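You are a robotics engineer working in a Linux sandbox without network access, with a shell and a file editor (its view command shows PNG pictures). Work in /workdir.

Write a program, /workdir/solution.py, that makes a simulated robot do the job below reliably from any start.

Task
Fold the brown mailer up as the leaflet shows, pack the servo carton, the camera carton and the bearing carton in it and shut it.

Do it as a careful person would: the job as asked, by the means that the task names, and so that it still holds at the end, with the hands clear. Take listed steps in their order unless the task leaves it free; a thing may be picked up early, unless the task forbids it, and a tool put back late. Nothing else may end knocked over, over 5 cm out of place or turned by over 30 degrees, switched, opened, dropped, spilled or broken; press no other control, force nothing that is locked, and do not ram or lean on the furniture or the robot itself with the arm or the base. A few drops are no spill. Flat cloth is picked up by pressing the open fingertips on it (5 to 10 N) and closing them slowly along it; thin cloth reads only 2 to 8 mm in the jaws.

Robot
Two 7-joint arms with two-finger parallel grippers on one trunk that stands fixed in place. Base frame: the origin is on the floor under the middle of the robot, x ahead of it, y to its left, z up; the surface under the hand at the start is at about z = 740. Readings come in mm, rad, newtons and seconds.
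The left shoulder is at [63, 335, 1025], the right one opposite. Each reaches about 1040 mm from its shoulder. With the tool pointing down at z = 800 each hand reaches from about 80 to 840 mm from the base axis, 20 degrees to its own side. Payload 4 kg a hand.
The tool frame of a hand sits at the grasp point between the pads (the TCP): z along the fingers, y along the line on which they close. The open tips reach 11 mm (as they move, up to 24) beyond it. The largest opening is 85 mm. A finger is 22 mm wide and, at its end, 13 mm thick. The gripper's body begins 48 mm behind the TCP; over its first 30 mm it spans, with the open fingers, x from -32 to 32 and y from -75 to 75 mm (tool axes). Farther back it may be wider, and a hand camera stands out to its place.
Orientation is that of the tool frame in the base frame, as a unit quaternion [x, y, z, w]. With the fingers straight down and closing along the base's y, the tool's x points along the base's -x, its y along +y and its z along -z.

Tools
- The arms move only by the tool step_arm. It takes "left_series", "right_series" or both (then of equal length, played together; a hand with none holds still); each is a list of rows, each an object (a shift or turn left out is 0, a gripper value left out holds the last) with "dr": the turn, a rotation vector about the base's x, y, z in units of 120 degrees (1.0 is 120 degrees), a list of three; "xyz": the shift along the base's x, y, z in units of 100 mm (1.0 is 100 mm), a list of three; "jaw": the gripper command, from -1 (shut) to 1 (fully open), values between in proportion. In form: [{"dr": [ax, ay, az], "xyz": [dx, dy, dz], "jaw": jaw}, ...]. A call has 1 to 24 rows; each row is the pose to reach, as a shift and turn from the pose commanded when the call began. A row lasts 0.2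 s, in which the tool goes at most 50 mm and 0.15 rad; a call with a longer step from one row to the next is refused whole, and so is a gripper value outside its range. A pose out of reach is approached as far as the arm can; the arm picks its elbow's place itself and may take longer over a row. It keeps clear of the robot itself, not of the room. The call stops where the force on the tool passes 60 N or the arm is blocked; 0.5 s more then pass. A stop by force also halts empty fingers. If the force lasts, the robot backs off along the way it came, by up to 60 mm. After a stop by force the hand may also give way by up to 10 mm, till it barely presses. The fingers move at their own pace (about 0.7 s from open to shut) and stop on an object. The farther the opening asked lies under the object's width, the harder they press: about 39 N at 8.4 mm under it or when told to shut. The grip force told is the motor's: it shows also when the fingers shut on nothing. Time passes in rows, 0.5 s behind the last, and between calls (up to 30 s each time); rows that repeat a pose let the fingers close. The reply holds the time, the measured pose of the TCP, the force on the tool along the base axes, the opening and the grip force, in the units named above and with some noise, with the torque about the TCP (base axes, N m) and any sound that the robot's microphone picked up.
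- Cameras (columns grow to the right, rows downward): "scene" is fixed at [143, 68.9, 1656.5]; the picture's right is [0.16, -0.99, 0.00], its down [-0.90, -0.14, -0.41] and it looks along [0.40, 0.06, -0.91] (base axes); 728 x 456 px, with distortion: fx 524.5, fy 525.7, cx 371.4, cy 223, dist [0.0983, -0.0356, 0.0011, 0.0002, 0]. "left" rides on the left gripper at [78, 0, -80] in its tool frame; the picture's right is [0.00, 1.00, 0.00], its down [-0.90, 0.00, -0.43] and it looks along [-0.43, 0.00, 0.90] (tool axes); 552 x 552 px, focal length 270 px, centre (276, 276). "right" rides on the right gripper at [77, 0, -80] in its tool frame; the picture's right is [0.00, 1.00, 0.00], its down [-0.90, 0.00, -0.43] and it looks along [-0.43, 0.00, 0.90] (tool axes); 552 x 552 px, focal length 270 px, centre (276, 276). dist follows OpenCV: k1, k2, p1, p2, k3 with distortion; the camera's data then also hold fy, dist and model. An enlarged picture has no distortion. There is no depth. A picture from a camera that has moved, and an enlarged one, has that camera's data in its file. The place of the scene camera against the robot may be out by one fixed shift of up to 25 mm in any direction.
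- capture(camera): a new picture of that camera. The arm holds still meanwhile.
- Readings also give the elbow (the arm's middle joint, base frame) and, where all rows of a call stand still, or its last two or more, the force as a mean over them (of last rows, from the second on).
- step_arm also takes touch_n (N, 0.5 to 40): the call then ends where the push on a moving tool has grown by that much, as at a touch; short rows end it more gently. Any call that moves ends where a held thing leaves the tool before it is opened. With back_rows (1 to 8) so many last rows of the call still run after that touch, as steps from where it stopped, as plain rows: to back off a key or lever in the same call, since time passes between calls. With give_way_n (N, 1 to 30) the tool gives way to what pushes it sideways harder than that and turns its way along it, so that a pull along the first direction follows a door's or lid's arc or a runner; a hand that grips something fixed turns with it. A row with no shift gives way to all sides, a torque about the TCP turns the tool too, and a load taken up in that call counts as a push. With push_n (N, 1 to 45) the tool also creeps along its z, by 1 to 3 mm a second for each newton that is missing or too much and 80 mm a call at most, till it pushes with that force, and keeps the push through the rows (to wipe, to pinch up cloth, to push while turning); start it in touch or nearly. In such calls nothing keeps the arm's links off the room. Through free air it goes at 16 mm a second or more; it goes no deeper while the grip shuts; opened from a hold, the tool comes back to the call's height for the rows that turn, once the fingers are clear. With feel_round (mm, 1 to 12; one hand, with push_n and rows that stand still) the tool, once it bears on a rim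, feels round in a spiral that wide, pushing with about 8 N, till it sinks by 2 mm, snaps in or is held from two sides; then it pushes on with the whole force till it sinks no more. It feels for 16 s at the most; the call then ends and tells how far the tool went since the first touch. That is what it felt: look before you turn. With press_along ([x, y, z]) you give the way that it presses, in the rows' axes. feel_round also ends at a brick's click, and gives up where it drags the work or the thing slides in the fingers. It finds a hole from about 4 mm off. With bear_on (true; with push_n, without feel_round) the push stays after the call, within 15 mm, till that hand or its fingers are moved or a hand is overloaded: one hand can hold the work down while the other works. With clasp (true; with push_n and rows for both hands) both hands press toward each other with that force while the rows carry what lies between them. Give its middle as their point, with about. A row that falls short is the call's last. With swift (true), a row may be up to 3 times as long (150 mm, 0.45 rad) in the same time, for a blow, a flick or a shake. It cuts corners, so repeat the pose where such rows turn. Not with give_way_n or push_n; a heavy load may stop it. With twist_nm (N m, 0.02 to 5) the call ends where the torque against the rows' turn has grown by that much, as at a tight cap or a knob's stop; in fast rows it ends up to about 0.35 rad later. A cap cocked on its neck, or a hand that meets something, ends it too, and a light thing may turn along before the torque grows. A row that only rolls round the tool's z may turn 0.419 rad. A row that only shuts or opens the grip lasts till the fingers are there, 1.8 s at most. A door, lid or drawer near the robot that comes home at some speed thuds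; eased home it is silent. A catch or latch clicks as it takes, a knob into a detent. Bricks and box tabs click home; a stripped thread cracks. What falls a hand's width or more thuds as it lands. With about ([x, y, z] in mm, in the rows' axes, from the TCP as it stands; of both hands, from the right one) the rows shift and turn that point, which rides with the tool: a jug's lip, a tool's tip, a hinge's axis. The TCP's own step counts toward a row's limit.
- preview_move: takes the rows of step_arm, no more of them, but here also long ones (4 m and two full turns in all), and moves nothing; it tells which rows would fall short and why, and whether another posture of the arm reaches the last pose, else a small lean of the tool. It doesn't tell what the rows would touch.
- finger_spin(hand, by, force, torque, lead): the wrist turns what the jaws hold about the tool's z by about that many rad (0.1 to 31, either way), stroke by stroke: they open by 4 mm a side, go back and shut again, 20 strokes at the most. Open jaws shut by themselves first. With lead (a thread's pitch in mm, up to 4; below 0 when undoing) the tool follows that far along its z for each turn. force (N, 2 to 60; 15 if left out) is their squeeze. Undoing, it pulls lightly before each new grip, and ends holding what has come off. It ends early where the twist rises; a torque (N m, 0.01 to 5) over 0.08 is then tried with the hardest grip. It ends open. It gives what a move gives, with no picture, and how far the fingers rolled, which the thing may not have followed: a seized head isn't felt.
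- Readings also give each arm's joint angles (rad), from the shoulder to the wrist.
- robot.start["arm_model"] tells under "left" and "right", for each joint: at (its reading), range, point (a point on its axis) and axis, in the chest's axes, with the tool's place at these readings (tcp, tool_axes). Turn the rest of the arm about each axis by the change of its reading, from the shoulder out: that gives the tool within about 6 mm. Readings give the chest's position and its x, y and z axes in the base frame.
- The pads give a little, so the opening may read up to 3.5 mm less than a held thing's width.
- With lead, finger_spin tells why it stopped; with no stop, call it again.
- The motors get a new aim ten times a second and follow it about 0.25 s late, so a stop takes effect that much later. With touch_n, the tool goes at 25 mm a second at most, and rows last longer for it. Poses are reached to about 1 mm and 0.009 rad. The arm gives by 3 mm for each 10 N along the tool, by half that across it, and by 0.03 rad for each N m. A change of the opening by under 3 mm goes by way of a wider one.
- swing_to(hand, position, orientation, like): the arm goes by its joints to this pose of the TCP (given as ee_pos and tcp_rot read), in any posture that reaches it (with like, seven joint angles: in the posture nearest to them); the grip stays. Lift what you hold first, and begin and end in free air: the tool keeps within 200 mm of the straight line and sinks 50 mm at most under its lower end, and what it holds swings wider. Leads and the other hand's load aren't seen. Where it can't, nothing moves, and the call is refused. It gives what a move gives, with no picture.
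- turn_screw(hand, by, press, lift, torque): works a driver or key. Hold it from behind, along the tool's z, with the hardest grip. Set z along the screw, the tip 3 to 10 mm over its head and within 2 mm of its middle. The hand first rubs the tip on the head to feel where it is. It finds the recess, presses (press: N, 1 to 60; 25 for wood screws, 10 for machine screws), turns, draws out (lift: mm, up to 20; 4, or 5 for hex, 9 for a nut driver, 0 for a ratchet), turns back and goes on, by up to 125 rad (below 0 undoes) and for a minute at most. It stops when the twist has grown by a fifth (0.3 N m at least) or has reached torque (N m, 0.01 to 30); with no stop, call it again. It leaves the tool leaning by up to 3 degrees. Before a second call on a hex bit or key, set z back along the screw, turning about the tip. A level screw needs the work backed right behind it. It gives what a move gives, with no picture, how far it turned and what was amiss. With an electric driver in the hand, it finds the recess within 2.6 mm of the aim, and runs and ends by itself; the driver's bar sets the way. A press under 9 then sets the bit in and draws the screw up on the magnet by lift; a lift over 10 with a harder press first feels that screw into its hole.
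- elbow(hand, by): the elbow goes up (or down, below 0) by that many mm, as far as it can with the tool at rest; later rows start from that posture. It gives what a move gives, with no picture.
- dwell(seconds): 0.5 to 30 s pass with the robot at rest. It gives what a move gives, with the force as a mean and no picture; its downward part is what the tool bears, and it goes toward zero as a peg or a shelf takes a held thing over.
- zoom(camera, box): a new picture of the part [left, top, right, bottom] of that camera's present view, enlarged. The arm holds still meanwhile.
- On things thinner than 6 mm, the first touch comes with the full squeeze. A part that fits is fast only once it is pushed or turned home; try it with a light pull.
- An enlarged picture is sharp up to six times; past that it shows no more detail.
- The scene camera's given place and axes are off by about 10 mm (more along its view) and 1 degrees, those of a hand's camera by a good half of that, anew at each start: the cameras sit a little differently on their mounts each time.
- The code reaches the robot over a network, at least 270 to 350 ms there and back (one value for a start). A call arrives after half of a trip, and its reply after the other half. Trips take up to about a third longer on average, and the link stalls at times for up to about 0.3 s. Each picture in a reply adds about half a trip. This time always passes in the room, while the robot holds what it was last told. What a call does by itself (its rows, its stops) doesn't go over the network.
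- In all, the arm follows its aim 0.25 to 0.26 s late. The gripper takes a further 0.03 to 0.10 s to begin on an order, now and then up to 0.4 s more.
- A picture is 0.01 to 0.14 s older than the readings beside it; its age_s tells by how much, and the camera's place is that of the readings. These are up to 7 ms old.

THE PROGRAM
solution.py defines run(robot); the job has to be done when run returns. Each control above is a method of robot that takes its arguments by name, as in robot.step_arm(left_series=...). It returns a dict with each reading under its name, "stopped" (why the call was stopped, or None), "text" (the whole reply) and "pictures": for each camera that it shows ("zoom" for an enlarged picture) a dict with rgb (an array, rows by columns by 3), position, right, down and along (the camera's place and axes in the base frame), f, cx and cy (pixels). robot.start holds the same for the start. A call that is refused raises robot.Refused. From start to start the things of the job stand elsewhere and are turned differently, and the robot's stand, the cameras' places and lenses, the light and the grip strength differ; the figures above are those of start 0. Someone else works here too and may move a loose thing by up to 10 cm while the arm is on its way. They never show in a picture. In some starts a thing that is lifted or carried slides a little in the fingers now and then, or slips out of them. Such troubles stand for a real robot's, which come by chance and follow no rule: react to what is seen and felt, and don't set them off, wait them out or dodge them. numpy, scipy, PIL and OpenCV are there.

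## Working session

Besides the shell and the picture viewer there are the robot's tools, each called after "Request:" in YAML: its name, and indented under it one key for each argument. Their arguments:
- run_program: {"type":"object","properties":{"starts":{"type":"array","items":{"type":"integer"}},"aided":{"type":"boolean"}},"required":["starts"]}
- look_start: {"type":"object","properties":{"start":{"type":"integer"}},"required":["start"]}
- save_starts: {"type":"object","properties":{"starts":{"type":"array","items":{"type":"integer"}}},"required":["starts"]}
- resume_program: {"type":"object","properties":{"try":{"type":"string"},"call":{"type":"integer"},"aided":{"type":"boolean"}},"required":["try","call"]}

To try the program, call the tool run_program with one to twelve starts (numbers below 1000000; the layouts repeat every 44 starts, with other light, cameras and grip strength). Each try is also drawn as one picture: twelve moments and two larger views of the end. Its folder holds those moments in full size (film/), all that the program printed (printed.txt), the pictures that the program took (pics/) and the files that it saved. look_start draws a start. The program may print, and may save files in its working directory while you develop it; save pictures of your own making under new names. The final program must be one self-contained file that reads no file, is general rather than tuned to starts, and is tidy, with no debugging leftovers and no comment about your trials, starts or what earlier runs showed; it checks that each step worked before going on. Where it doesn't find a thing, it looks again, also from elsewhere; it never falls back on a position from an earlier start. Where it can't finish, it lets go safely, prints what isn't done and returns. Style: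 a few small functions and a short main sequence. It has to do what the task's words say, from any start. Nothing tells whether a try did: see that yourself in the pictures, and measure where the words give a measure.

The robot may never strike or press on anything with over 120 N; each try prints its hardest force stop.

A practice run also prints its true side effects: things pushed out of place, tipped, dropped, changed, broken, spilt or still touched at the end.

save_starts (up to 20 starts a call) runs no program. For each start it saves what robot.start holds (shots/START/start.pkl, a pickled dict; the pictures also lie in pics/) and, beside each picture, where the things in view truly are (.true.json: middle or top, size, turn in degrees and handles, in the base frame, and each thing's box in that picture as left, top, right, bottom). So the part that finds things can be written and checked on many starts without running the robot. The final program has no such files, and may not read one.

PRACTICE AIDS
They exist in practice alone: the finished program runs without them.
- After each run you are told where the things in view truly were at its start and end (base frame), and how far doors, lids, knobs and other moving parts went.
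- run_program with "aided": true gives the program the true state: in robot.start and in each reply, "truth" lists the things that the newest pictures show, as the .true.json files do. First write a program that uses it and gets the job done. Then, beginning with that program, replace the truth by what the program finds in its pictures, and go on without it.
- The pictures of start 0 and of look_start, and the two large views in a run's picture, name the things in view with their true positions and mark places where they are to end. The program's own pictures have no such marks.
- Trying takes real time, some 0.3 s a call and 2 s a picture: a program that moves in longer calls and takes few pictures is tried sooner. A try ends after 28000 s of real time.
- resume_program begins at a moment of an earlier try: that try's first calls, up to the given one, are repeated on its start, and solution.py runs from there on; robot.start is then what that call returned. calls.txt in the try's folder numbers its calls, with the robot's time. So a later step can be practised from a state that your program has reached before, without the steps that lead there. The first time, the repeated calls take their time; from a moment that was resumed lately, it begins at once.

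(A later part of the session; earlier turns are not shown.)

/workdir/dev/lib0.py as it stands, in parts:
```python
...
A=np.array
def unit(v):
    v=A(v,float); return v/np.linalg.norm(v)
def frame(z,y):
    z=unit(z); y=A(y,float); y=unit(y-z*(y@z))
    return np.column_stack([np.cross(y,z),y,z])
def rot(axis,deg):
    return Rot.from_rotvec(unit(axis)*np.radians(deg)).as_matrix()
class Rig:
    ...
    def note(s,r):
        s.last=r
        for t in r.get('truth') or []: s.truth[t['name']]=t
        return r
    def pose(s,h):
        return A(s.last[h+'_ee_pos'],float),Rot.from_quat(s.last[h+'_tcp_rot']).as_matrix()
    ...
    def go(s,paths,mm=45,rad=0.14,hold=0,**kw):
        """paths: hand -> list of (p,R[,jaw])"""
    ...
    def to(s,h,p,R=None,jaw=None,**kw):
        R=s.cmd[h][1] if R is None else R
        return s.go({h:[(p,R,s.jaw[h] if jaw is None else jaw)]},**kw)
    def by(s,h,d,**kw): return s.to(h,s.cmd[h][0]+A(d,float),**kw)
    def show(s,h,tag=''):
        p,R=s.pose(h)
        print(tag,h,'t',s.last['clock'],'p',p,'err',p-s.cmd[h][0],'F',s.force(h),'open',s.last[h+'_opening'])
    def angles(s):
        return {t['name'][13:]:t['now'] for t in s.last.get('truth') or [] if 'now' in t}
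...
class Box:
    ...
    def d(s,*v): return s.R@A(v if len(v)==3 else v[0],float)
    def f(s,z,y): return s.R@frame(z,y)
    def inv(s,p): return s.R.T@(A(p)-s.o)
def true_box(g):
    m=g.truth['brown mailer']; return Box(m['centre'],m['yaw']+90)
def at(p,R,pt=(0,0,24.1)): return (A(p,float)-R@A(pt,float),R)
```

```bash
cd /workdir && cat > dev/e2.py <<'E'
def run(robot):
    g=Rig(robot); B=true_box(g)
    Rh=B.f(unit([0,-.8,-1]),[-1,0,0])
    Rl=B.f([0,0,-1],[0,1,0])
    tp=(0,0,18)
    g.go({'left':[at(B.p(0,50,60),Rh,tp)+(.5,)],'right':[at(B.p(-125,-35,60),Rl)+(-1,)]})
    g.to('left',*at(B.p(5,40,14),Rh,tp)); 
    g.by('left',[0,0,-15],mm=3,touch_n=3)
    g.by('left',[0,0,0],hold=4,push_n=40,bear_on=True,press_along=[0,0,-1]); g.show('left','hold')
    def st(tag):
        p,R=g.pose('right')
        print(tag,B.inv(p+R@A([-11,0,24])),g.last.get('right_mean force'),g.angles().get('front wall'),np.round(np.degrees(Rot.from_matrix(R@Rl.T).as_rotvec()),1))
    for F in (8,13):
        g.to('right',*at(B.p(-130,-35,30),Rl))
        g.to('right',*at(B.p(-130,-35,6),Rl))
        g.by('right',[0,0,-10],mm=2,touch_n=2)
        g.by('right',B.d(14,0,0),mm=1,touch_n=3); st('edge')
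        kw=dict(push_n=F,press_along=B.d(1,0,0).tolist())
        g.by('right',[0,0,0],hold=3,**kw); st('F%d'%F)
        for dz in (2,2,2,2,2,3,3,4,5):
            g.by('right',[0,0,dz],mm=1,hold=2,**kw); st(dz)
            if g.angles().get('front wall')<.5: break
        if g.angles().get('front wall')>15: break
    g.note(robot.capture(camera='left'))
E
cat dev/lib0.py dev/e2.py > solution.py
```

```text
(no output)
```

Request:
run_program:
  starts: [21]
  aided: true

```text
start 21: the program ran to its end; ended at 43 s after 24 calls; force stops 0; side effects: spares mailer is still touched; picture: runs/012_start21/film.png
truly, at the start (base frame, mm): brown mailer middle [456.0, 126.0, 741.0], turned -92.0 degrees; servo carton middle [515.0, -161.0, 750.0], turned 57.0 degrees; brown mailer inside top [460.0, 126.0, 742.0], turned -92.0 degrees; camera carton middle [593.0, -195.0, 748.0], turned -164.0 degrees; bearing carton middle [414.0, -190.0, 748.0], turned 55.0 degrees; brown mailer left back ear middle [539.0, 230.0, 741.0], turned to 0.0 degrees (shut 90.0, open 0.0); brown mailer back wall middle [538.0, 124.0, 741.0], turned to -0.0 degrees (shut 90.0, open 0.0); brown mailer left outer wall middle [459.0, 244.0, 741.0], turned to -0.0 degrees (shut 90.0, open 0.0); brown mailer left wall top middle [460.0, 277.0, 741.0], turned to -0.0 degrees (shut 90.0, open 0.0); brown mailer left lid wing middle [621.0, 221.0, 741.0], turned to 0.0 degrees (shut 90.0, open 0.0); brown mailer lid middle [618.0, 122.0, 741.0], turned to -0.0 degrees (shut 90.0, open 0.0); blue plug middle [578.0, -385.0, 745.0], turned -90.0 degrees; brown mailer left inner wall middle [461.0, 309.0, 741.0], turned to -0.0 degrees (shut 90.0, open 0.0); brown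 mailer left front ear middle [379.0, 235.0, 741.0], turned to -0.0 degrees (shut 90.0, open 0.0); blue lead middle [471.0, -415.0, 742.0]; brown mailer front wall middle [375.0, 128.0, 741.0], turned to 0.0 degrees (shut 90.0, open 0.0)
truly, at the end (base frame, mm): brown mailer middle [458.0, 126.0, 741.0], turned -91.0 degrees; servo carton middle [515.0, -161.0, 750.0], turned 57.0 degrees; brown mailer inside top [462.0, 126.0, 742.0], turned -91.0 degrees; camera carton middle [593.0, -195.0, 748.0], turned -164.0 degrees; brown mailer front wall middle [377.0, 127.0, 741.0], turned to 0.0 degrees (shut 90.0, open 0.0); brown mailer left outer wall middle [460.0, 243.0, 741.0], turned to 0.0 degrees (shut 90.0, open 0.0); brown mailer right front ear middle [376.0, 21.0, 741.0], turned to 0.0 degrees (shut 90.0, open 0.0); brown mailer back wall middle [539.0, 124.0, 741.0], turned to 0.0 degrees (shut 90.0, open 0.0); brown mailer left back ear middle [540.0, 231.0, 741.0], turned to 0.1 degrees (shut 90.0, open 0.0); brown mailer left front ear middle [380.0, 234.0, 741.0], turned to 0.1 degrees (shut 90.0, open 0.0); brown mailer right outer wall middle [456.0, 8.0, 741.0], turned to 0.0 degrees (shut 90.0, open 0.0); brown mailer left inner wall middle [461.0, 309.0, 741.0], turned to -0.0 degrees (shut 90.0, open 0.0); brown mailer right wall top middle [455.0, -25.0, 741.0], turned to -0.0 degrees (shut 90.0, open 0.0); brown mailer left lid wing middle [622.0, 222.0, 741.0], turned to 0.0 degrees (shut 90.0, open 0.0); brown mailer lid middle [620.0, 123.0, 741.0], turned to -0.0 degrees (shut 90.0, open 0.0); brown mailer right inner wall middle [454.0, -57.0, 741.0], turned to -0.0 degrees (shut 90.0, open 0.0)
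truly, parts that move: brown mailer left back ear turns from 90 (shut) to 0 (open) degrees: 0 at the start, 0 to 0.1 on the way, 0.1 at the end; brown mailer back wall turns from 90 (shut) to 0 (open) degrees: -0 at the start, -0 to -0 on the way, 0 at the end; brown mailer left outer wall turns from 90 (shut) to 0 (open) degrees: -0 at the start, -0 to -0 on the way, 0 at the end; brown mailer left wall top turns from 90 (shut) to 0 (open) degrees: -0 at the start, -0 to -0 on the way, -0 at the end; brown mailer left lid wing turns from 90 (shut) to 0 (open) degrees: 0 at the start, 0 to 0 on the way, 0 at the end; brown mailer lid turns from 90 (shut) to 0 (open) degrees: -0 at the start, -0 to -0 on the way, -0 at the end; brown mailer left inner wall turns from 90 (shut) to 0 (open) degrees: -0 at the start, -0 to -0 on the way, -0 at the end; brown mailer left front ear turns from 90 (shut) to 0 (open) degrees: -0 at the start, -0 to 0.1 on the way, 0.1 at the end
hold left t 9.4 p [463.6 177.1 761.9] err [ 0.3 -0.3 -1.3] F [-3.5  4.1 40.5] open 66.2
edge [-111.3  -35.9    0.3] None 0.1 [ 0.1 -0.   0.3]
F8 [-111.1  -35.5   -0.1] [-6.24, -0.69, 0.67] 0.0 [0.  0.6 0.5]
2 [-110.5  -35.6    0.8] [-8.0, -1.59, 0.38] 1.1 [0.  0.6 0.5]
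2 [-110.2  -35.8    2.2] [-8.14, -2.58, -0.05] 2.2 [-0.2  0.7  0.5]
2 [-109.9  -35.9    4. ] [-8.02, -2.11, -0.43] 4.0 [-0.2  0.7  0.5]
2 [-109.4  -36.1    5.7] [-8.04, -1.86, -0.34] 5.6 [-0.2  0.7  0.5]
2 [-109.   -36.4    8.3] [-8.12, -1.81, -0.77] 8.1 [-0.2  0.7  0.5]
3 [-108.4  -36.1   10.8] [-7.94, -2.26, -0.24] 10.4 [-0.2  0.7  0.5]
3 [-107.6  -36.    14.2] [-7.83, -2.16, -0.75] 13.6 [-0.2  0.7  0.5]
4 [-99.9 -35.6  20.4] [-1.17, -0.14, -0.18] 0.0 [ 0.1 -0.   0.3]
edge [-105.1  -34.6    2.4] None 0.0 [ 0.1 -0.   0.3]
F13 [-84.5 -34.9   2.4] [-0.53, 0.16, 1.47] 0.0 [ 0.1 -0.  -0.2]
2 [-62.5 -34.6   4.8] [0.11, 0.15, 0.3] 0.0 [ 0.1 -0.  -0.2]
```

```bash
cd /workdir && cat > dev/e2.py <<'E'
def run(robot):
    g=Rig(robot); B=true_box(g)
    Rh=B.f(unit([-.75,0,-1]),[0,1,0])
    Rl=B.f([0,0,-1],[0,1,0])
    tp=(0,0,18)
    g.go({'left':[at(B.p(40,-20,60),Rh,tp)+(.5,)],'right':[at(B.p(-135,-30,60),Rl)+(-1,)]})
    g.to('left',*at(B.p(38,-20,14),Rh,tp)); 
    g.by('left',[0,0,-15],mm=3,touch_n=3)
    g.by('left',[0,0,0],hold=4,push_n=40,bear_on=True,press_along=[0,0,-1]); g.show('left','hold')
    def st(tag):
        p,R=g.pose('right'); f=B.R.T@A(g.last.get('right_mean force',[0,0,0])); q=B.inv(p+R@A([-11,0,24])); a=g.angles().get('front wall')
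        t=np.radians(a)
        print(tag,q,f,a,'M %.3f'%(-f[0]*.061*np.sin(t)-f[2]*.061*np.cos(t)))
    g.to('right',*at(B.p(-130,-30,6),Rl))
    g.by('right',[0,0,-10],mm=2,touch_n=2)
    g.by('right',B.d(14,0,0),mm=1,touch_n=3); st('edge')
    kw=dict(push_n=15,press_along=B.d(1,0,0).tolist())
    g.by('right',[0,0,0],hold=3,**kw); st('F')
    for dz in (4,4,3,3,3,3,3,3,3,3):
        g.by('right',[0,0,dz],mm=1,hold=2,**kw); st(dz)
        if g.angles().get('front wall')<.5: return
    def F(x,z): return at(B.p(x-11,-30,z),Rl)
    g.to('right',*F(-125,30),mm=5,hold=3); st('rel')
    g.to('right',*F(-125,2),mm=15,hold=3); st('rel')
    for x,z in ((-80,25),(-66,35),(-52,40),(-35,35),(-20,25)):
        g.to('right',*F(x,z),mm=8,hold=3); st('push')
        g.to('right',*F(-110,max(z,10)),mm=10,hold=3); st('  rel')
    g.note(robot.dwell(seconds=10)); st('10s')
    g.note(robot.capture(camera='left'))
E
cat dev/lib0.py dev/e2.py > solution.py
```

```text
(no output)
```

Request:
run_program:
  starts: [21]
  aided: true

```text
start 21: the program ran to its end; ended at 81 s after 32 calls; force stops 0; side effects: spares mailer is still touched; picture: runs/013_start21/film.png
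truly, at the start (base frame, mm): brown mailer middle [456.0, 126.0, 741.0], turned -92.0 degrees; servo carton middle [515.0, -161.0, 750.0], turned 57.0 degrees; brown mailer inside top [460.0, 126.0, 742.0], turned -92.0 degrees; camera carton middle [593.0, -195.0, 748.0], turned -164.0 degrees; bearing carton middle [414.0, -190.0, 748.0], turned 55.0 degrees; brown mailer left back ear middle [539.0, 230.0, 741.0], turned to 0.0 degrees (shut 90.0, open 0.0); brown mailer back wall middle [538.0, 124.0, 741.0], turned to -0.0 degrees (shut 90.0, open 0.0); brown mailer left outer wall middle [459.0, 244.0, 741.0], turned to -0.0 degrees (shut 90.0, open 0.0); brown mailer left wall top middle [460.0, 277.0, 741.0], turned to -0.0 degrees (shut 90.0, open 0.0); brown mailer left lid wing middle [621.0, 221.0, 741.0], turned to 0.0 degrees (shut 90.0, open 0.0); brown mailer lid middle [618.0, 122.0, 741.0], turned to -0.0 degrees (shut 90.0, open 0.0); blue plug middle [578.0, -385.0, 745.0], turned -90.0 degrees; brown mailer left inner wall middle [461.0, 309.0, 741.0], turned to -0.0 degrees (shut 90.0, open 0.0); brown mailer left front ear middle [379.0, 235.0, 741.0], turned to -0.0 degrees (shut 90.0, open 0.0); blue lead middle [471.0, -415.0, 742.0]; brown mailer front wall middle [375.0, 128.0, 741.0], turned to 0.0 degrees (shut 90.0, open 0.0)
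truly, at the end (base frame, mm): brown mailer middle [462.0, 125.0, 741.0], turned -92.0 degrees; servo carton middle [515.0, -161.0, 750.0], turned 57.0 degrees; brown mailer inside top [466.0, 125.0, 742.0], turned -92.0 degrees; camera carton middle [593.0, -195.0, 748.0], turned -164.0 degrees; brown mailer back wall middle [544.0, 123.0, 741.0], turned to 0.1 degrees (shut 90.0, open 0.0); brown mailer front wall middle [381.0, 127.0, 745.0], turned to 6.9 degrees (shut 90.0, open 0.0); brown mailer right front ear middle [379.0, 21.0, 745.0], turned to 0.0 degrees (shut 90.0, open 0.0); brown mailer right back ear middle [539.0, 16.0, 741.0], turned to 0.1 degrees (shut 90.0, open 0.0); brown mailer right outer wall middle [459.0, 7.0, 741.0], turned to 0.1 degrees (shut 90.0, open 0.0); brown mailer lid middle [624.0, 121.0, 741.0], turned to -0.1 degrees (shut 90.0, open 0.0); brown mailer left back ear middle [545.0, 229.0, 741.0], turned to 0.1 degrees (shut 90.0, open 0.0); brown mailer right wall top middle [458.0, -26.0, 741.0], turned to -0.0 degrees (shut 90.0, open 0.0); brown mailer right lid wing middle [621.0, 21.0, 741.0], turned to -0.0 degrees (shut 90.0, open 0.0); brown mailer left front ear middle [385.0, 234.0, 745.0], turned to -0.0 degrees (shut 90.0, open 0.0); brown mailer left outer wall middle [465.0, 243.0, 741.0], turned to 0.0 degrees (shut 90.0, open 0.0); brown mailer left lid wing middle [627.0, 220.0, 741.0], turned to -0.0 degrees (shut 90.0, open 0.0)
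truly, parts that move: brown mailer left back ear turns from 90 (shut) to 0 (open) degrees: 0 at the start, 0 to 0.1 on the way, 0.1 at the end; brown mailer back wall turns from 90 (shut) to 0 (open) degrees: -0 at the start, -0 to 0.1 on the way, 0.1 at the end; brown mailer left outer wall turns from 90 (shut) to 0 (open) degrees: -0 at the start, -0 to -0 on the way, 0 at the end; brown mailer left wall top turns from 90 (shut) to 0 (open) degrees: -0 at the start, -0 to -0 on the way, -0 at the end; brown mailer left lid wing turns from 90 (shut) to 0 (open) degrees: 0 at the start, 0 to 0 on the way, -0 at the end; brown mailer lid turns from 90 (shut) to 0 (open) degrees: -0 at the start, -0.1 to -0 on the way, -0.1 at the end; brown mailer left inner wall turns from 90 (shut) to 0 (open) degrees: -0 at the start, -0 to -0 on the way, -0 at the end; brown mailer left front ear turns from 90 (shut) to 0 (open) degrees: -0 at the start, -0 to -0 on the way, -0 at the end
hold left t 7.7 p [504.1 103.2 762.1] err [-0.2 -0.9 -1.2] F [-8.5  5.2 41. ] open 66.2
edge [-110.9  -29.8    0.6] [0. 0. 0.] 0.1 M -0.000
F [-109.1  -29.5    0.3] [-9.9 -1.3  1.6] -0.1 M -0.098
4 [-107.6  -29.8    2.7] [-14.1  -1.5  -0.1] 2.1 M 0.038
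4 [-106.6  -29.8    7.3] [-14.1  -1.8   0.3] 6.4 M 0.078
3 [-105.6  -29.9   10.5] [-15.   -1.3   0.4] 9.3 M 0.125
3 [-104.7  -29.9   12.5] [-14.5  -2.1   0.9] 11.5 M 0.122
3 [-103.7  -30.    16. ] [-14.5  -2.2   0.9] 14.8 M 0.174
3 [-102.5  -29.8   19.3] [-14.1  -2.8   1.6] 18.1 M 0.173
3 [-101.1  -29.8   23.3] [-14.2  -1.9   2.1] 22.3 M 0.212
3 [-99.5 -29.6  26.7] [-14.4  -3.4   3.4] 25.7 M 0.193
3 [-97.7 -29.6  30.1] [-13.6  -3.    4.3] 29.4 M 0.179
3 [-94.8 -29.6  34.2] [-13.4  -2.6   5.6] 33.9 M 0.172
rel [-100.3  -29.7   30. ] [-0.1  0.2 -0.1] 12.7 M 0.008
rel [-100.   -29.9    2.1] [0.5 0.3 1. ] -0.0 M -0.062
push [-55.6 -30.2  24.5] [0.1 0.  0.1] 6.9 M -0.004
  rel [-86.3 -30.7  24.7] [-0.1 -0.  -0.1] 6.9 M 0.009
push [-41.6 -29.4  34. ] [ 0.2 -0.2 -0. ] 6.9 M 0.001
  rel [-85.1 -30.7  34.6] [-0.1 -0.2 -0.2] 6.9 M 0.012
push [-27.1 -30.3  38.9] [-0.  -0.2  0. ] 6.9 M -0.002
  rel [-84.9 -29.9  39.2] [ 0.  -0.3 -0. ] 6.9 M 0.002
push [-10.2 -29.5  34.1] [ 0.1 -0.1 -0. ] 6.9 M 0.000
  rel [-85.6 -29.3  34.9] [-0.3  0.2  0.2] 6.9 M -0.009
push [ -0.7 -27.9  25.2] [-9.2 -0.7  2.5] 6.9 M -0.086
  rel [-84.5 -30.8  24.5] [-0.1  0.2  0. ] 6.9 M -0.001
10s [-84.5 -30.8  24.4] [ 0.  -0.  -0.1] 6.9 M 0.004
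```

```bash
cd /workdir && sed -n 15,22p runs/013_start21/calls.txt; cat > dev/e2.py <<'E'
def run(robot):
    g=Rig(robot); B=true_box(g); g.jaw['right']=-1
    Rl=B.f([0,0,-1],[0,1,0])
    def st(tag):
        p,R=g.pose('right'); f=B.R.T@A(g.last.get('right_mean force',[0,0,0])); q=B.inv(p+R@A([-11,0,24])); a=g.angles().get('front wall')
        print(tag,q,f,a,'M %.3f'%((-f[0]*(q[2]-1)-f[2]*(-51-q[0]))/1000))
    def F(x,z): return at(B.p(x-11,-30,z),Rl)
    g.by('right',B.d(-40,0,0),mm=5,hold=3); g.cmd['right']=g.pose('right'); st('rel')
    B=true_box(g)
    g.to('right',*F(-120,2),mm=15,hold=3); st('rel')
    g.to('right',*F(-110,3),mm=5,hold=3); st('in')
    g.to('right',*F(-107,12),mm=5,hold=3); st('in')
    for x,z in ((-90,30),(-80,40),(-66,42),(-52,42),(-40,40),(-28,36),(-16,30)):
        g.to('right',*F(x,z),mm=8,hold=3); st('push')
        g.to('right',*F(x-35,z),mm=10,hold=3); st('  rel')
    g.note(robot.dwell(seconds=10)); st('10s')
    g.note(robot.dwell(seconds=30)); st('40s')
    g.note(robot.capture(camera='right'))
E
cat dev/lib0.py dev/e2.py > solution.py
```

```text
15 29.9 s step_arm
16 31.8 s step_arm
17 33.6 s step_arm
18 35.5 s step_arm
19 37.6 s step_arm
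20 40.3 s step_arm
21 43.1 s step_arm
22 45.2 s step_arm
```

Request:
resume_program:
  try: "013_start21"
  call: 18
  aided: true

```text
start 21: the program ran to its end; ended at 121 s after 21 calls; force stops 0; side effects: spares mailer is still touched; picture: runs/014_start21/film.png
truly, at the start (base frame, mm): brown mailer middle [456.0, 126.0, 741.0], turned -92.0 degrees; servo carton middle [515.0, -161.0, 750.0], turned 57.0 degrees; brown mailer inside top [460.0, 126.0, 742.0], turned -92.0 degrees; camera carton middle [593.0, -195.0, 748.0], turned -164.0 degrees; bearing carton middle [414.0, -190.0, 748.0], turned 55.0 degrees; brown mailer left back ear middle [539.0, 230.0, 741.0], turned to 0.0 degrees (shut 90.0, open 0.0); brown mailer back wall middle [538.0, 124.0, 741.0], turned to -0.0 degrees (shut 90.0, open 0.0); brown mailer left outer wall middle [459.0, 244.0, 741.0], turned to -0.0 degrees (shut 90.0, open 0.0); brown mailer left wall top middle [460.0, 277.0, 741.0], turned to -0.0 degrees (shut 90.0, open 0.0); brown mailer left lid wing middle [621.0, 221.0, 741.0], turned to 0.0 degrees (shut 90.0, open 0.0); brown mailer lid middle [618.0, 122.0, 741.0], turned to -0.0 degrees (shut 90.0, open 0.0); blue plug middle [578.0, -385.0, 745.0], turned -90.0 degrees; brown mailer left inner wall middle [461.0, 309.0, 741.0], turned to -0.0 degrees (shut 90.0, open 0.0); brown mailer left front ear middle [379.0, 235.0, 741.0], turned to -0.0 degrees (shut 90.0, open 0.0); blue lead middle [471.0, -415.0, 742.0]; brown mailer front wall middle [375.0, 128.0, 741.0], turned to 0.0 degrees (shut 90.0, open 0.0)
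truly, at the end (base frame, mm): brown mailer middle [462.0, 125.0, 741.0], turned -92.0 degrees; servo carton middle [515.0, -161.0, 750.0], turned 57.0 degrees; brown mailer inside top [466.0, 125.0, 742.0], turned -92.0 degrees; camera carton middle [593.0, -195.0, 748.0], turned -164.0 degrees; brown mailer back wall middle [543.0, 123.0, 741.0], turned to 0.2 degrees (shut 90.0, open 0.0); brown mailer front wall middle [382.0, 127.0, 750.0], turned to 17.4 degrees (shut 90.0, open 0.0); brown mailer right front ear middle [380.0, 20.0, 750.0], turned to 0.0 degrees (shut 90.0, open 0.0); brown mailer right back ear middle [539.0, 16.0, 741.0], turned to 0.1 degrees (shut 90.0, open 0.0); brown mailer right outer wall middle [459.0, 7.0, 741.0], turned to 0.1 degrees (shut 90.0, open 0.0); brown mailer lid middle [623.0, 120.0, 741.0], turned to -0.2 degrees (shut 90.0, open 0.0); brown mailer left back ear middle [545.0, 229.0, 741.0], turned to 0.1 degrees (shut 90.0, open 0.0); brown mailer right wall top middle [458.0, -26.0, 741.0], turned to -0.0 degrees (shut 90.0, open 0.0); brown mailer right lid wing middle [621.0, 21.0, 741.0], turned to -0.0 degrees (shut 90.0, open 0.0); brown mailer left front ear middle [386.0, 233.0, 750.0], turned to -0.0 degrees (shut 90.0, open 0.0); brown mailer left outer wall middle [465.0, 242.0, 741.0], turned to 0.0 degrees (shut 90.0, open 0.0); brown mailer left lid wing middle [627.0, 220.0, 741.0], turned to -0.0 degrees (shut 90.0, open 0.0)
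truly, parts that move: brown mailer left back ear turns from 90 (shut) to 0 (open) degrees: 0 at the start, 0 to 0.1 on the way, 0.1 at the end; brown mailer back wall turns from 90 (shut) to 0 (open) degrees: -0 at the start, -0 to 0.2 on the way, 0.2 at the end; brown mailer left outer wall turns from 90 (shut) to 0 (open) degrees: -0 at the start, -0 to -0 on the way, 0 at the end; brown mailer left wall top turns from 90 (shut) to 0 (open) degrees: -0 at the start, -0 to -0 on the way, -0 at the end; brown mailer left lid wing turns from 90 (shut) to 0 (open) degrees: 0 at the start, 0 to 0 on the way, -0 at the end; brown mailer lid turns from 90 (shut) to 0 (open) degrees: -0 at the start, -0.2 to -0 on the way, -0.2 at the end; brown mailer left inner wall turns from 90 (shut) to 0 (open) degrees: -0 at the start, -0 to -0 on the way, -0 at the end; brown mailer left front ear turns from 90 (shut) to 0 (open) degrees: -0 at the start, -0 to -0 on the way, -0 at the end
rel [-131.9  -28.3   32.9] [-0.3  0.1  0.1] 11.9 M 0.002
rel [-120.3  -30.     1.1] [ 0.1 -0.1  0.1] 11.9 M -0.008
in [-110.6  -29.8    3.1] [0.1 0.1 0.2] 12.0 M -0.013
in [-108.7  -29.3   11.3] [-2.7  0.2 -0.3] 17.7 M 0.042
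push [-96.8 -28.7  31.5] [-10.7  -2.    5. ] 41.1 M 0.098
  rel [-124.9  -29.5   29.5] [-0.2 -0.2 -0. ] 17.5 M 0.010
push [-80.6 -29.4  40. ] [ 0.2  0.2 -0.1] 17.5 M -0.005
  rel [-114.6  -29.9   39.5] [-0.1 -0.3  0.1] 17.5 M -0.002
push [-66.  -29.2  41.2] [0.1 0.  0. ] 17.5 M -0.004
  rel [-101.2  -29.3   41.6] [ 0.2 -0.2 -0.1] 17.5 M -0.004
push [-51.9 -29.8  41.7] [-0.4  0.4  0.1] 17.5 M 0.014
  rel [-86.9 -29.5  41.1] [-0.2  0.2 -0.1] 17.5 M 0.015
push [-39.9 -29.4  39.4] [0.4 0.4 0.1] 17.5 M -0.014
  rel [-74.8 -29.2  40.1] [-0.2 -0.  -0.1] 17.5 M 0.009
push [-28.3 -29.2  35.7] [ 0.4 -0.1 -0.1] 17.5 M -0.017
  rel [-63.6 -29.2  35.2] [ 0.   0.1 -0.1] 17.5 M 0.000
push [-15.9 -29.3  29. ] [ 0.  -0.4 -0. ] 17.5 M -0.001
  rel [-50.8 -29.4  29.5] [-0.2  0.1 -0.1] 17.5 M 0.006
10s [-50.8 -29.4  29.5] [-0.  -0.  -0.1] 17.4 M 0.001
40s [-50.8 -29.4  29.5] [-0.  -0.   0.1] 17.4 M 0.000
```

```bash
cd /workdir && cat > dev/e2.py <<'E'
def run(robot):
    g=Rig(robot); B=true_box(g); g.jaw['right']=-1
    Rl=B.f([np.sin(.55),0,-np.cos(.55)],[0,1,0])
    def st(tag):
        p,R=g.pose('right'); f=B.R.T@A(g.last.get('right_mean force',[0,0,0])); q=B.inv(p+R@A([-11,0,24])); a=g.angles().get('front wall')
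        print(tag,q,f,a,'M %.3f'%((-f[0]*(q[2]-1)-f[2]*(-51-q[0]))/1000))
    def F(x,z): return at(B.p(x,-45,z),Rl,(-11,0,24))
    def arc(a,r=48):
        t=np.radians(a); return F(-51-r*np.cos(t)-np.sin(t),1+r*np.sin(t)-np.cos(t))
    g.by('right',B.d(-40,0,0),mm=5,hold=3); g.cmd['right']=g.pose('right'); st('rel')
    B=true_box(g)
    g.to('right',*F(-120,32),mm=15)
    g.to('right',*F(-116,12.5),mm=15,hold=3); st('rel')
    g.to('right',*F(-111,12.5),mm=5,hold=3); st('in')
    g.to('right',*F(-100,22),mm=5,hold=3); st('in')
    a0=30
    for a in (45,60,75,90,105,120):
        g.go({'right':[arc(b) for b in np.arange(a0,a+1,5)]},hold=3); st('push %d'%a)
        a0=a-40
        g.go({'right':[arc(b) for b in np.arange(a,max(a0,20)-1,-10)]},hold=3); st('  rel')
        a0=max(a0,25)
    g.note(robot.dwell(seconds=10)); st('10s')
    g.note(robot.dwell(seconds=30)); st('40s')
    g.note(robot.capture(camera='right'))
E
cat dev/lib0.py dev/e2.py > solution.py
```

```text
(no output)
```

Request:
resume_program:
  try: "013_start21"
  call: 18
  aided: true

```text
start 21: the program ran to its end; ended at 122 s after 20 calls; force stops 0; side effects: spares mailer is still touched; spares mailer front is still touched; picture: runs/015_start21/film.png
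truly, at the start (base frame, mm): brown mailer middle [456.0, 126.0, 741.0], turned -92.0 degrees; servo carton middle [515.0, -161.0, 750.0], turned 57.0 degrees; brown mailer inside top [460.0, 126.0, 742.0], turned -92.0 degrees; camera carton middle [593.0, -195.0, 748.0], turned -164.0 degrees; bearing carton middle [414.0, -190.0, 748.0], turned 55.0 degrees; brown mailer left back ear middle [539.0, 230.0, 741.0], turned to 0.0 degrees (shut 90.0, open 0.0); brown mailer back wall middle [538.0, 124.0, 741.0], turned to -0.0 degrees (shut 90.0, open 0.0); brown mailer left outer wall middle [459.0, 244.0, 741.0], turned to -0.0 degrees (shut 90.0, open 0.0); brown mailer left wall top middle [460.0, 277.0, 741.0], turned to -0.0 degrees (shut 90.0, open 0.0); brown mailer left lid wing middle [621.0, 221.0, 741.0], turned to 0.0 degrees (shut 90.0, open 0.0); brown mailer lid middle [618.0, 122.0, 741.0], turned to -0.0 degrees (shut 90.0, open 0.0); blue plug middle [578.0, -385.0, 745.0], turned -90.0 degrees; brown mailer left inner wall middle [461.0, 309.0, 741.0], turned to -0.0 degrees (shut 90.0, open 0.0); brown mailer left front ear middle [379.0, 235.0, 741.0], turned to -0.0 degrees (shut 90.0, open 0.0); blue lead middle [471.0, -415.0, 742.0]; brown mailer front wall middle [375.0, 128.0, 741.0], turned to 0.0 degrees (shut 90.0, open 0.0)
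truly, at the end (base frame, mm): brown mailer middle [463.0, 125.0, 741.0], turned -92.0 degrees; servo carton middle [515.0, -161.0, 750.0], turned 57.0 degrees; brown mailer inside top [467.0, 125.0, 742.0], turned -92.0 degrees; camera carton middle [593.0, -195.0, 748.0], turned -164.0 degrees; bearing carton middle [414.0, -190.0, 748.0], turned 55.0 degrees; brown mailer back wall middle [545.0, 123.0, 741.0], turned to 0.3 degrees (shut 90.0, open 0.0); brown mailer front wall middle [406.0, 127.0, 771.0], turned to 78.5 degrees (shut 90.0, open 0.0); brown mailer right front ear middle [404.0, 20.0, 769.0], turned to 0.0 degrees (shut 90.0, open 0.0); brown mailer right back ear middle [540.0, 16.0, 741.0], turned to 0.1 degrees (shut 90.0, open 0.0); brown mailer right outer wall middle [460.0, 8.0, 741.0], turned to 0.1 degrees (shut 90.0, open 0.0); brown mailer lid middle [625.0, 121.0, 742.0], turned to -0.1 degrees (shut 90.0, open 0.0); brown mailer left back ear middle [546.0, 229.0, 741.0], turned to 0.1 degrees (shut 90.0, open 0.0); brown mailer right wall top middle [459.0, -25.0, 741.0], turned to -0.0 degrees (shut 90.0, open 0.0); brown mailer right lid wing middle [623.0, 21.0, 742.0], turned to -0.0 degrees (shut 90.0, open 0.0); brown mailer left outer wall middle [467.0, 243.0, 741.0], turned to 0.0 degrees (shut 90.0, open 0.0); brown mailer left front ear middle [410.0, 233.0, 769.0], turned to -0.0 degrees (shut 90.0, open 0.0)
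truly, parts that move: brown mailer left back ear turns from 90 (shut) to 0 (open) degrees: 0 at the start, 0 to 0.1 on the way, 0.1 at the end; brown mailer back wall turns from 90 (shut) to 0 (open) degrees: -0 at the start, -0 to 0.3 on the way, 0.3 at the end; brown mailer left outer wall turns from 90 (shut) to 0 (open) degrees: -0 at the start, -0 to -0 on the way, 0 at the end; brown mailer left wall top turns from 90 (shut) to 0 (open) degrees: -0 at the start, -0 to -0 on the way, -0 at the end; brown mailer left lid wing turns from 90 (shut) to 0 (open) degrees: 0 at the start, 0 to 0 on the way, -0 at the end; brown mailer lid turns from 90 (shut) to 0 (open) degrees: -0 at the start, -0.1 to -0 on the way, -0.1 at the end; brown mailer left inner wall turns from 90 (shut) to 0 (open) degrees: -0 at the start, -0 to -0 on the way, -0 at the end; brown mailer left front ear turns from 90 (shut) to 0 (open) degrees: -0 at the start, -0 to -0 on the way, -0 at the end
rel [-131.9  -28.3   32.9] [-0.3  0.1  0.1] 11.9 M 0.002
rel [-116.1  -44.7   11.7] [ 0. -0.  0.] 11.9 M -0.001
in [-111.3  -45.    12.2] [ 0.1  0.  -0. ] 11.9 M 0.002
in [-106.9  -45.    21.4] [-10.9  -2.6   2.8] 19.3 M 0.066
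push 45 [-98.  -44.3  36.9] [-19.9  -6.4  11.4] 36.5 M 0.177
  rel [-106.5  -44.5   20.5] [-16.9  -4.7   5.3] 18.4 M 0.038
push 60 [-84.2 -44.1  50.3] [-16.3  -7.4  18.5] 54.3 M 0.189
  rel [-107.4  -44.1   16.1] [-15.9  -4.4   5. ] 14.0 M -0.045
push 75 [-68.5 -43.6  58.1] [-10.8  -6.8  22. ] 70.8 M 0.233
  rel [-101.1  -43.8   30.6] [-15.3  -4.    8.8] 29.1 M 0.014
push 90 [-52.9 -45.1  47. ] [-2.8 -2.5 17.7] 86.8 M 0.096
  rel [-82.2 -44.1  36. ] [-0.4  0.1 -0.2] 50.0 M 0.020
push 105 [-39.7 -44.5  46.9] [-2.   0.7  1.2] 102.9 M 0.107
  rel [-72.5 -44.9  43.3] [-0.6  0.1 -0.3] 62.5 M 0.032
push 120 [-28.6 -45.1  42.9] [-1.8  0.9  1.1] 117.4 M 0.100
  rel [-60.  -44.5  48. ] [-1.   0.3 -0.2] 78.3 M 0.050
10s [-60.  -44.8  47.9] [-1.   0.1  0.1] 78.3 M 0.045
40s [-60.  -44.8  47.9] [-0.9 -0.3  0.1] 78.5 M 0.043
```

```bash
cd /workdir && sed -n 28,36p runs/015_start21/calls.txt; cat > dev/e2.py <<'E'
def run(robot):
    g=Rig(robot); B=true_box(g); g.jaw['right']=-1
    Rl=B.f([np.sin(.55),0,-np.cos(.55)],[0,1,0])
    def st(tag):
        p,R=g.pose('right'); f=B.R.T@A(g.last.get('right_mean force',[0,0,0])); q=B.inv(p+R@A([-11,0,24])); a=g.angles().get('front wall')
        print(tag,q,f,a,'M %.3f'%((-f[0]*(q[2]-1)-f[2]*(-51-q[0]))/1000))
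    def F(x,z): return at(B.p(x,-45,z),Rl,(-11,0,24))
    def arc(a,r=48):
        t=np.radians(a); return F(-51-r*np.cos(t)-np.sin(t),1+r*np.sin(t)-np.cos(t))
    st('start')
    g.go({'right':[arc(40),arc(30)]},hold=3); st('rel')
    a0=35
    for a in (90,105,120,135,150,165):
        for a1 in (70,90,a):
            g.go({'right':[arc(b) for b in np.arange(a0,a1+1,5)]},hold=6); st('  up %d'%a1); a0=a1
        g.go({'right':[arc(b) for b in np.arange(a,89,-15)]},hold=6); st('  back 90')
        g.go({'right':[arc(b) for b in np.arange(90,29,-15)]},hold=3); st('rel')
        a0=35
    g.note(robot.dwell(seconds=30)); st('30s')
E
cat dev/lib0.py dev/e2.py > solution.py
```

```text
28 58.6 s step_arm
29 61.1 s step_arm
30 65.0 s step_arm
31 67.6 s step_arm
32 71.4 s step_arm
33 73.8 s step_arm
34 77.7 s step_arm
35 80.1 s step_arm
36 91.0 s dwell
```

Request:
resume_program:
  try: "015_start21"
  call: 31
  aided: true

```text
start 21: the program ran to its end; ended at 195 s after 32 calls; force stops 0; side effects: spares mailer is still touched; picture: runs/016_start21/film.png
truly, at the start (base frame, mm): brown mailer middle [456.0, 126.0, 741.0], turned -92.0 degrees; servo carton middle [515.0, -161.0, 750.0], turned 57.0 degrees; brown mailer inside top [460.0, 126.0, 742.0], turned -92.0 degrees; camera carton middle [593.0, -195.0, 748.0], turned -164.0 degrees; bearing carton middle [414.0, -190.0, 748.0], turned 55.0 degrees; brown mailer left back ear middle [539.0, 230.0, 741.0], turned to 0.0 degrees (shut 90.0, open 0.0); brown mailer back wall middle [538.0, 124.0, 741.0], turned to -0.0 degrees (shut 90.0, open 0.0); brown mailer left outer wall middle [459.0, 244.0, 741.0], turned to -0.0 degrees (shut 90.0, open 0.0); brown mailer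 left wall top middle [460.0, 277.0, 741.0], turned to -0.0 degrees (shut 90.0, open 0.0); brown mailer left lid wing middle [621.0, 221.0, 741.0], turned to 0.0 degrees (shut 90.0, open 0.0); brown mailer lid middle [618.0, 122.0, 741.0], turned to -0.0 degrees (shut 90.0, open 0.0); blue plug middle [578.0, -385.0, 745.0], turned -90.0 degrees; brown mailer left inner wall middle [461.0, 309.0, 741.0], turned to -0.0 degrees (shut 90.0, open 0.0); brown mailer left front ear middle [379.0, 235.0, 741.0], turned to -0.0 degrees (shut 90.0, open 0.0); blue lead middle [471.0, -415.0, 742.0]; brown mailer front wall middle [375.0, 128.0, 741.0], turned to 0.0 degrees (shut 90.0, open 0.0)
truly, at the end (base frame, mm): brown mailer middle [463.0, 125.0, 741.0], turned -92.0 degrees; servo carton middle [515.0, -161.0, 750.0], turned 57.0 degrees; brown mailer inside top [467.0, 125.0, 742.0], turned -92.0 degrees; camera carton middle [593.0, -195.0, 748.0], turned -164.0 degrees; bearing carton middle [414.0, -190.0, 748.0], turned 55.0 degrees; brown mailer back wall middle [545.0, 122.0, 741.0], turned to 0.4 degrees (shut 90.0, open 0.0); brown mailer right front ear middle [396.0, 24.0, 770.0], turned to -34.7 degrees (shut 90.0, open 0.0); brown mailer front wall middle [412.0, 126.0, 771.0], turned to 89.7 degrees (shut 90.0, open 0.0); brown mailer right back ear middle [540.0, 16.0, 741.0], turned to 0.1 degrees (shut 90.0, open 0.0); brown mailer right outer wall middle [460.0, 7.0, 741.0], turned to 0.1 degrees (shut 90.0, open 0.0); brown mailer lid middle [625.0, 120.0, 742.0], turned to -0.2 degrees (shut 90.0, open 0.0); brown mailer left back ear middle [546.0, 229.0, 741.0], turned to 0.1 degrees (shut 90.0, open 0.0); brown mailer right wall top middle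 [459.0, -26.0, 741.0], turned to -0.0 degrees (shut 90.0, open 0.0); brown mailer right lid wing middle [622.0, 21.0, 742.0], turned to -0.0 degrees (shut 90.0, open 0.0); brown mailer left outer wall middle [466.0, 242.0, 741.0], turned to 0.0 degrees (shut 90.0, open 0.0); brown mailer left front ear middle [402.0, 229.0, 770.0], turned to -34.7 degrees (shut 90.0, open 0.0)
truly, parts that move: brown mailer left back ear turns from 90 (shut) to 0 (open) degrees: 0 at the start, 0 to 0.1 on the way, 0.1 at the end; brown mailer back wall turns from 90 (shut) to 0 (open) degrees: -0 at the start, -0 to 0.6 on the way, 0.4 at the end; brown mailer left outer wall turns from 90 (shut) to 0 (open) degrees: -0 at the start, -0 to -0 on the way, 0 at the end; brown mailer left wall top turns from 90 (shut) to 0 (open) degrees: -0 at the start, -0 to -0 on the way, -0 at the end; brown mailer left lid wing turns from 90 (shut) to 0 (open) degrees: 0 at the start, 0 to 0 on the way, -0 at the end; brown mailer lid turns from 90 (shut) to 0 (open) degrees: -0 at the start, -0.2 to -0 on the way, -0.2 at the end; brown mailer left inner wall turns from 90 (shut) to 0 (open) degrees: -0 at the start, -0 to -0 on the way, -0 at the end; brown mailer left front ear turns from 90 (shut) to 0 (open) degrees: -0 at the start, -72.6 to -0 on the way, -34.7 at the end
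start [-84.5 -44.3  36. ] [-0.1 -0.3 -0.2] 50.0 M 0.012
rel [-93.  -45.5  24.5] [-0.3  0.1  0. ] 44.3 M 0.006
  up 70 [-69.4 -45.5  45.8] [-1.3  0.6 -0.5] 69.0 M 0.069
  up 90 [-53.5 -45.5  49.4] [-2.4 -0.8 -0.2] 88.4 M 0.116
  up 90 [-53.6 -45.5  49.4] [-2.1 -0.9 -0.6] 88.4 M 0.102
  back 90 [-53.6 -45.5  49.4] [-1.9 -1.1 -0.3] 88.4 M 0.094
rel [-93.5 -45.6  23.3] [ 0.1  0.3 -0.4] 50.0 M 0.012
  up 70 [-68.8 -45.8  45.7] [-1.1  0.3 -0.1] 69.8 M 0.049
  up 90 [-52.6 -45.8  49.2] [-2.1  0.4 -0.3] 89.5 M 0.099
  up 105 [-40.3 -45.5  47.9] [-2.1 -0.4 -0.2] 104.6 M 0.096
  back 90 [-52.7 -46.1  49.5] [-1.3  0.2 -0.5] 89.8 M 0.062
rel [-93.2 -46.2  24.2] [-0.1 -0.1 -0.2] 57.1 M 0.009
  up 70 [-68.2 -45.8  45.6] [-0.8 -0.1  0.1] 70.5 M 0.031
  up 90 [-52.8 -46.   49. ] [-1.3  0.  -0. ] 89.3 M 0.063
  up 120 [-28.8 -45.9  44. ] [-1.4  1.   1.1] 119.2 M 0.084
  back 90 [-52.4 -46.4  49.2] [-1.3 -0.5 -0.1] 90.1 M 0.061
rel [-93.6 -45.4  24.3] [-0.1 -0.  -0. ] 65.2 M 0.005
  up 70 [-68.7 -45.8  46.2] [-0.1  0.1 -0. ] 70.4 M 0.007
  up 90 [-52.4 -45.4  48.6] [-0.9  0.   0.3] 90.2 M 0.041
  up 135 [-18.8 -45.1  36.6] [-1.2 -0.9  1.7] 134.0 M 0.099
  back 90 [-52.9 -46.1  48.8] [-0.5 -0.1 -0.1] 89.8 M 0.026
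rel [-93.6 -46.2  23.7] [-0.3 -0.1 -0.2] 74.0 M 0.016
  up 70 [-68.9 -45.8  45.5] [ 0.  -0.1  0.3] 74.0 M -0.008
  up 90 [-52.1 -46.   49.5] [-0.8 -0.1 -0.2] 90.7 M 0.041
  up 150 [-12.3 -45.8  28.9] [-6.2 -1.7  6.8] 146.0 M 0.438
  back 90 [-52.3 -46.   49.2] [-0.6 -0.4  0.4] 90.6 M 0.027
rel [-94.  -46.1  23.7] [-0.3  0.2  0.1] 82.0 M 0.002
  up 70 [-68.5 -46.3  45.4] [ 0.1 -0.1 -0.4] 82.0 M 0.004
  up 90 [-52.7 -46.   49.1] [-0.2  0.2  0. ] 90.0 M 0.009
  up 165 [ -8.5 -45.6  21.8] [-11.6  -5.2  19.3] 160.5 M 1.059
  back 90 [-52.5 -46.9  48.8] [-0.5 -0.   0.1] 90.6 M 0.023
rel [-93.6 -46.4  24.2] [ 0.  -0.2 -0.3] 89.8 M 0.011
30s [-93.7 -46.3  24.2] [-0.  0.  0.] 89.7 M -0.000
```

```bash
cd /workdir && cat > dev/e2.py <<'E'
def run(robot):
    g=Rig(robot); B=true_box(g); g.jaw['right']=-1
    Rl=B.f([np.sin(.55),0,-np.cos(.55)],[0,1,0])
    def st(tag):
        p,R=g.pose('right'); f=B.R.T@A(g.last.get('right_mean force',[0,0,0])); q=B.inv(p+R@A([-11,0,24])); a=g.angles()
        print(tag,a.get('front wall'),'ear',a.get('left front ear'),a.get('right front ear'),'M %.3f'%((-f[0]*(q[2]-1)-f[2]*(-51-q[0]))/1000))
    def F(x,z): return at(B.p(x,-45,z),Rl,(-11,0,24))
    def arc(a,r=48):
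        t=np.radians(a); return F(-51-r*np.cos(t)-np.sin(t),1+r*np.sin(t)-np.cos(t))
    for a,T in ((130,0),(130,0),(130,0),(130,0),(130,10),(130,30),(136,0),(139,0),(142,0),(145,0)):
        g.go({'right':[arc(b) for b in list(np.arange(55,a,10))+[a]]},hold=3); st('  up %d'%a)
        if T: g.note(robot.dwell(seconds=T)); st('  held %d'%T)
        g.go({'right':[arc(b) for b in np.arange(a,54,-15)]}); st('rel')
E
cat dev/lib0.py dev/e2.py > solution.py
```

```text
(no output)
```

Request:
resume_program:
  try: "015_start21"
  call: 31
  aided: true

```text
start 21: the program ran to its end; ended at 164 s after 22 calls; force stops 0; side effects: spares mailer is still touched; picture: runs/017_start21/film.png
truly, at the start (base frame, mm): brown mailer middle [456.0, 126.0, 741.0], turned -92.0 degrees; servo carton middle [515.0, -161.0, 750.0], turned 57.0 degrees; brown mailer inside top [460.0, 126.0, 742.0], turned -92.0 degrees; camera carton middle [593.0, -195.0, 748.0], turned -164.0 degrees; bearing carton middle [414.0, -190.0, 748.0], turned 55.0 degrees; brown mailer left back ear middle [539.0, 230.0, 741.0], turned to 0.0 degrees (shut 90.0, open 0.0); brown mailer back wall middle [538.0, 124.0, 741.0], turned to -0.0 degrees (shut 90.0, open 0.0); brown mailer left outer wall middle [459.0, 244.0, 741.0], turned to -0.0 degrees (shut 90.0, open 0.0); brown mailer left wall top middle [460.0, 277.0, 741.0], turned to -0.0 degrees (shut 90.0, open 0.0); brown mailer left lid wing middle [621.0, 221.0, 741.0], turned to 0.0 degrees (shut 90.0, open 0.0); brown mailer lid middle [618.0, 122.0, 741.0], turned to -0.0 degrees (shut 90.0, open 0.0); blue plug middle [578.0, -385.0, 745.0], turned -90.0 degrees; brown mailer left inner wall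 middle [461.0, 309.0, 741.0], turned to -0.0 degrees (shut 90.0, open 0.0); brown mailer left front ear middle [379.0, 235.0, 741.0], turned to -0.0 degrees (shut 90.0, open 0.0); blue lead middle [471.0, -415.0, 742.0]; brown mailer front wall middle [375.0, 128.0, 741.0], turned to 0.0 degrees (shut 90.0, open 0.0)
truly, at the end (base frame, mm): brown mailer middle [463.0, 125.0, 741.0], turned -92.0 degrees; servo carton middle [515.0, -161.0, 750.0], turned 57.0 degrees; brown mailer inside top [467.0, 125.0, 742.0], turned -92.0 degrees; camera carton middle [593.0, -195.0, 748.0], turned -164.0 degrees; bearing carton middle [414.0, -190.0, 748.0], turned 55.0 degrees; brown mailer back wall middle [545.0, 123.0, 741.0], turned to 0.5 degrees (shut 90.0, open 0.0); brown mailer front wall middle [408.0, 126.0, 771.0], turned to 82.9 degrees (shut 90.0, open 0.0); brown mailer right front ear middle [405.0, 20.0, 770.0], turned to -0.5 degrees (shut 90.0, open 0.0); brown mailer right back ear middle [540.0, 16.0, 741.0], turned to 0.1 degrees (shut 90.0, open 0.0); brown mailer right outer wall middle [460.0, 7.0, 741.0], turned to 0.1 degrees (shut 90.0, open 0.0); brown mailer lid middle [625.0, 120.0, 742.0], turned to -0.1 degrees (shut 90.0, open 0.0); brown mailer left back ear middle [546.0, 229.0, 741.0], turned to 0.1 degrees (shut 90.0, open 0.0); brown mailer right wall top middle [459.0, -26.0, 741.0], turned to -0.0 degrees (shut 90.0, open 0.0); brown mailer right lid wing middle [623.0, 21.0, 742.0], turned to -0.0 degrees (shut 90.0, open 0.0); brown mailer left outer wall middle [466.0, 242.0, 741.0], turned to 0.0 degrees (shut 90.0, open 0.0); brown mailer left front ear middle [411.0, 233.0, 770.0], turned to -0.5 degrees (shut 90.0, open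 0.0)
truly, parts that move: brown mailer left back ear turns from 90 (shut) to 0 (open) degrees: 0 at the start, 0 to 0.1 on the way, 0.1 at the end; brown mailer back wall turns from 90 (shut) to 0 (open) degrees: -0 at the start, -0 to 0.6 on the way, 0.5 at the end; brown mailer left outer wall turns from 90 (shut) to 0 (open) degrees: -0 at the start, -0 to -0 on the way, 0 at the end; brown mailer left wall top turns from 90 (shut) to 0 (open) degrees: -0 at the start, -0 to -0 on the way, -0 at the end; brown mailer left lid wing turns from 90 (shut) to 0 (open) degrees: 0 at the start, 0 to 0 on the way, 0 at the end; brown mailer lid turns from 90 (shut) to 0 (open) degrees: -0 at the start, -0.1 to -0 on the way, -0.1 at the end; brown mailer left inner wall turns from 90 (shut) to 0 (open) degrees: -0 at the start, -0 to -0 on the way, -0 at the end; brown mailer left front ear turns from 90 (shut) to 0 (open) degrees: -0 at the start, -7.4 to -0 on the way, -0.5 at the end
  up 130 129.3 ear -0.0 0.0 M 0.108
rel 67.7 ear -0.0 0.0 M -0.000
  up 130 128.6 ear -0.0 0.0 M 0.088
rel 71.5 ear -0.0 0.0 M -0.000
  up 130 129.4 ear -0.0 0.0 M 0.080
rel 73.8 ear -0.0 0.0 M -0.000
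  up 130 129.2 ear -0.0 0.0 M 0.083
rel 75.0 ear -0.0 0.0 M -0.000
  up 130 129.2 ear -0.0 0.0 M 0.067
  held 10 129.4 ear -0.0 0.0 M 0.073
rel 76.5 ear -0.0 0.0 M -0.000
  up 130 129.2 ear -0.0 0.0 M 0.075
  held 30 129.1 ear -0.0 0.0 M 0.081
rel 76.5 ear -0.0 0.0 M -0.000
  up 136 135.3 ear -0.1 -0.1 M 0.090
rel 78.5 ear -0.1 -0.1 M -0.000
  up 139 138.2 ear -4.2 -4.2 M 0.208
rel 80.3 ear -0.9 -0.9 M -0.000
  up 142 139.9 ear -7.2 -7.2 M 0.255
rel 81.7 ear -0.6 -0.6 M -0.000
  up 145 141.7 ear None -10.9 M 0.311
rel 82.9 ear -0.5 -0.5 M -0.000
```

```bash
cd /workdir && cat > dev/e3.py <<'E'
def run(robot):
    g=Rig(robot); B=true_box(g)
    P=A([560,40,742.])
    g.to('right',[450,-350,1050])
    out=[]
    def probe(R,jaw,name,h0):
        g.to('left',P+[0,0,h0+10],R,jaw)
        r=g.by('left',[0,0,-48],mm=2,touch_n=2.5)
        p,Rm=g.pose('left'); n=Rm.T@A([0,0,-1]); 
        m=g.by('left',[0,0,-3],hold=3); F=A(m['left_mean force']); M=A(m['left_moment']); c=np.cross(F,M)/(F@F)*1000; c=c+F*((742-p[2]-c[2])/F[2])
        out.append('%s n %s h %.1f contact %s'%(name,np.round(n,3).tolist(),p[2]-742,Rm.T@c))
        g.by('left',[0,0,30])
    g.to('left',P+[0,0,150],jaw=-1)
    for a,h in ((50,25),(56,30),(62,45),(70,60),(78,70)):
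        probe(rot([1,0,0],-a)@frame([0,0,-1],[0,1,0]),-1,'shut about x %d'%a,h)
    for a,h in ((70,68),(60,60),(45,50)):
        probe(rot([1,0,0],-a)@frame([0,0,-1],[0,1,0]),1,'open about x %d'%a,h)
    g.to('left',P+[0,0,150],frame([0,0,-1],[0,1,0]),-1)
    g.to('left',P+[0,0,150],frame([0,0,-1],[-1,0,0]),-1)
    for a,h in ((50,25),(55,30),(66,50)):
        probe(rot([1,0,0],-a)@frame([0,0,-1],[-1,0,0]),-1,'cam down %d'%a,h)
    g.to('left',P+[0,0,150],frame([0,0,-1],[0,1,0]),-1)
    g.to('left',P+[0,0,150],frame([0,0,-1],[1,0,0]),-1)
    for a,h in ((60,30),(70,35),(76,45),(82,50)):
        probe(rot([1,0,0],-a)@frame([0,0,-1],[1,0,0]),-1,'cam up %d'%a,h)
    for o in out: print(o)
E
cat dev/lib0.py dev/e3.py > solution.py
```

```text
(no output)
```

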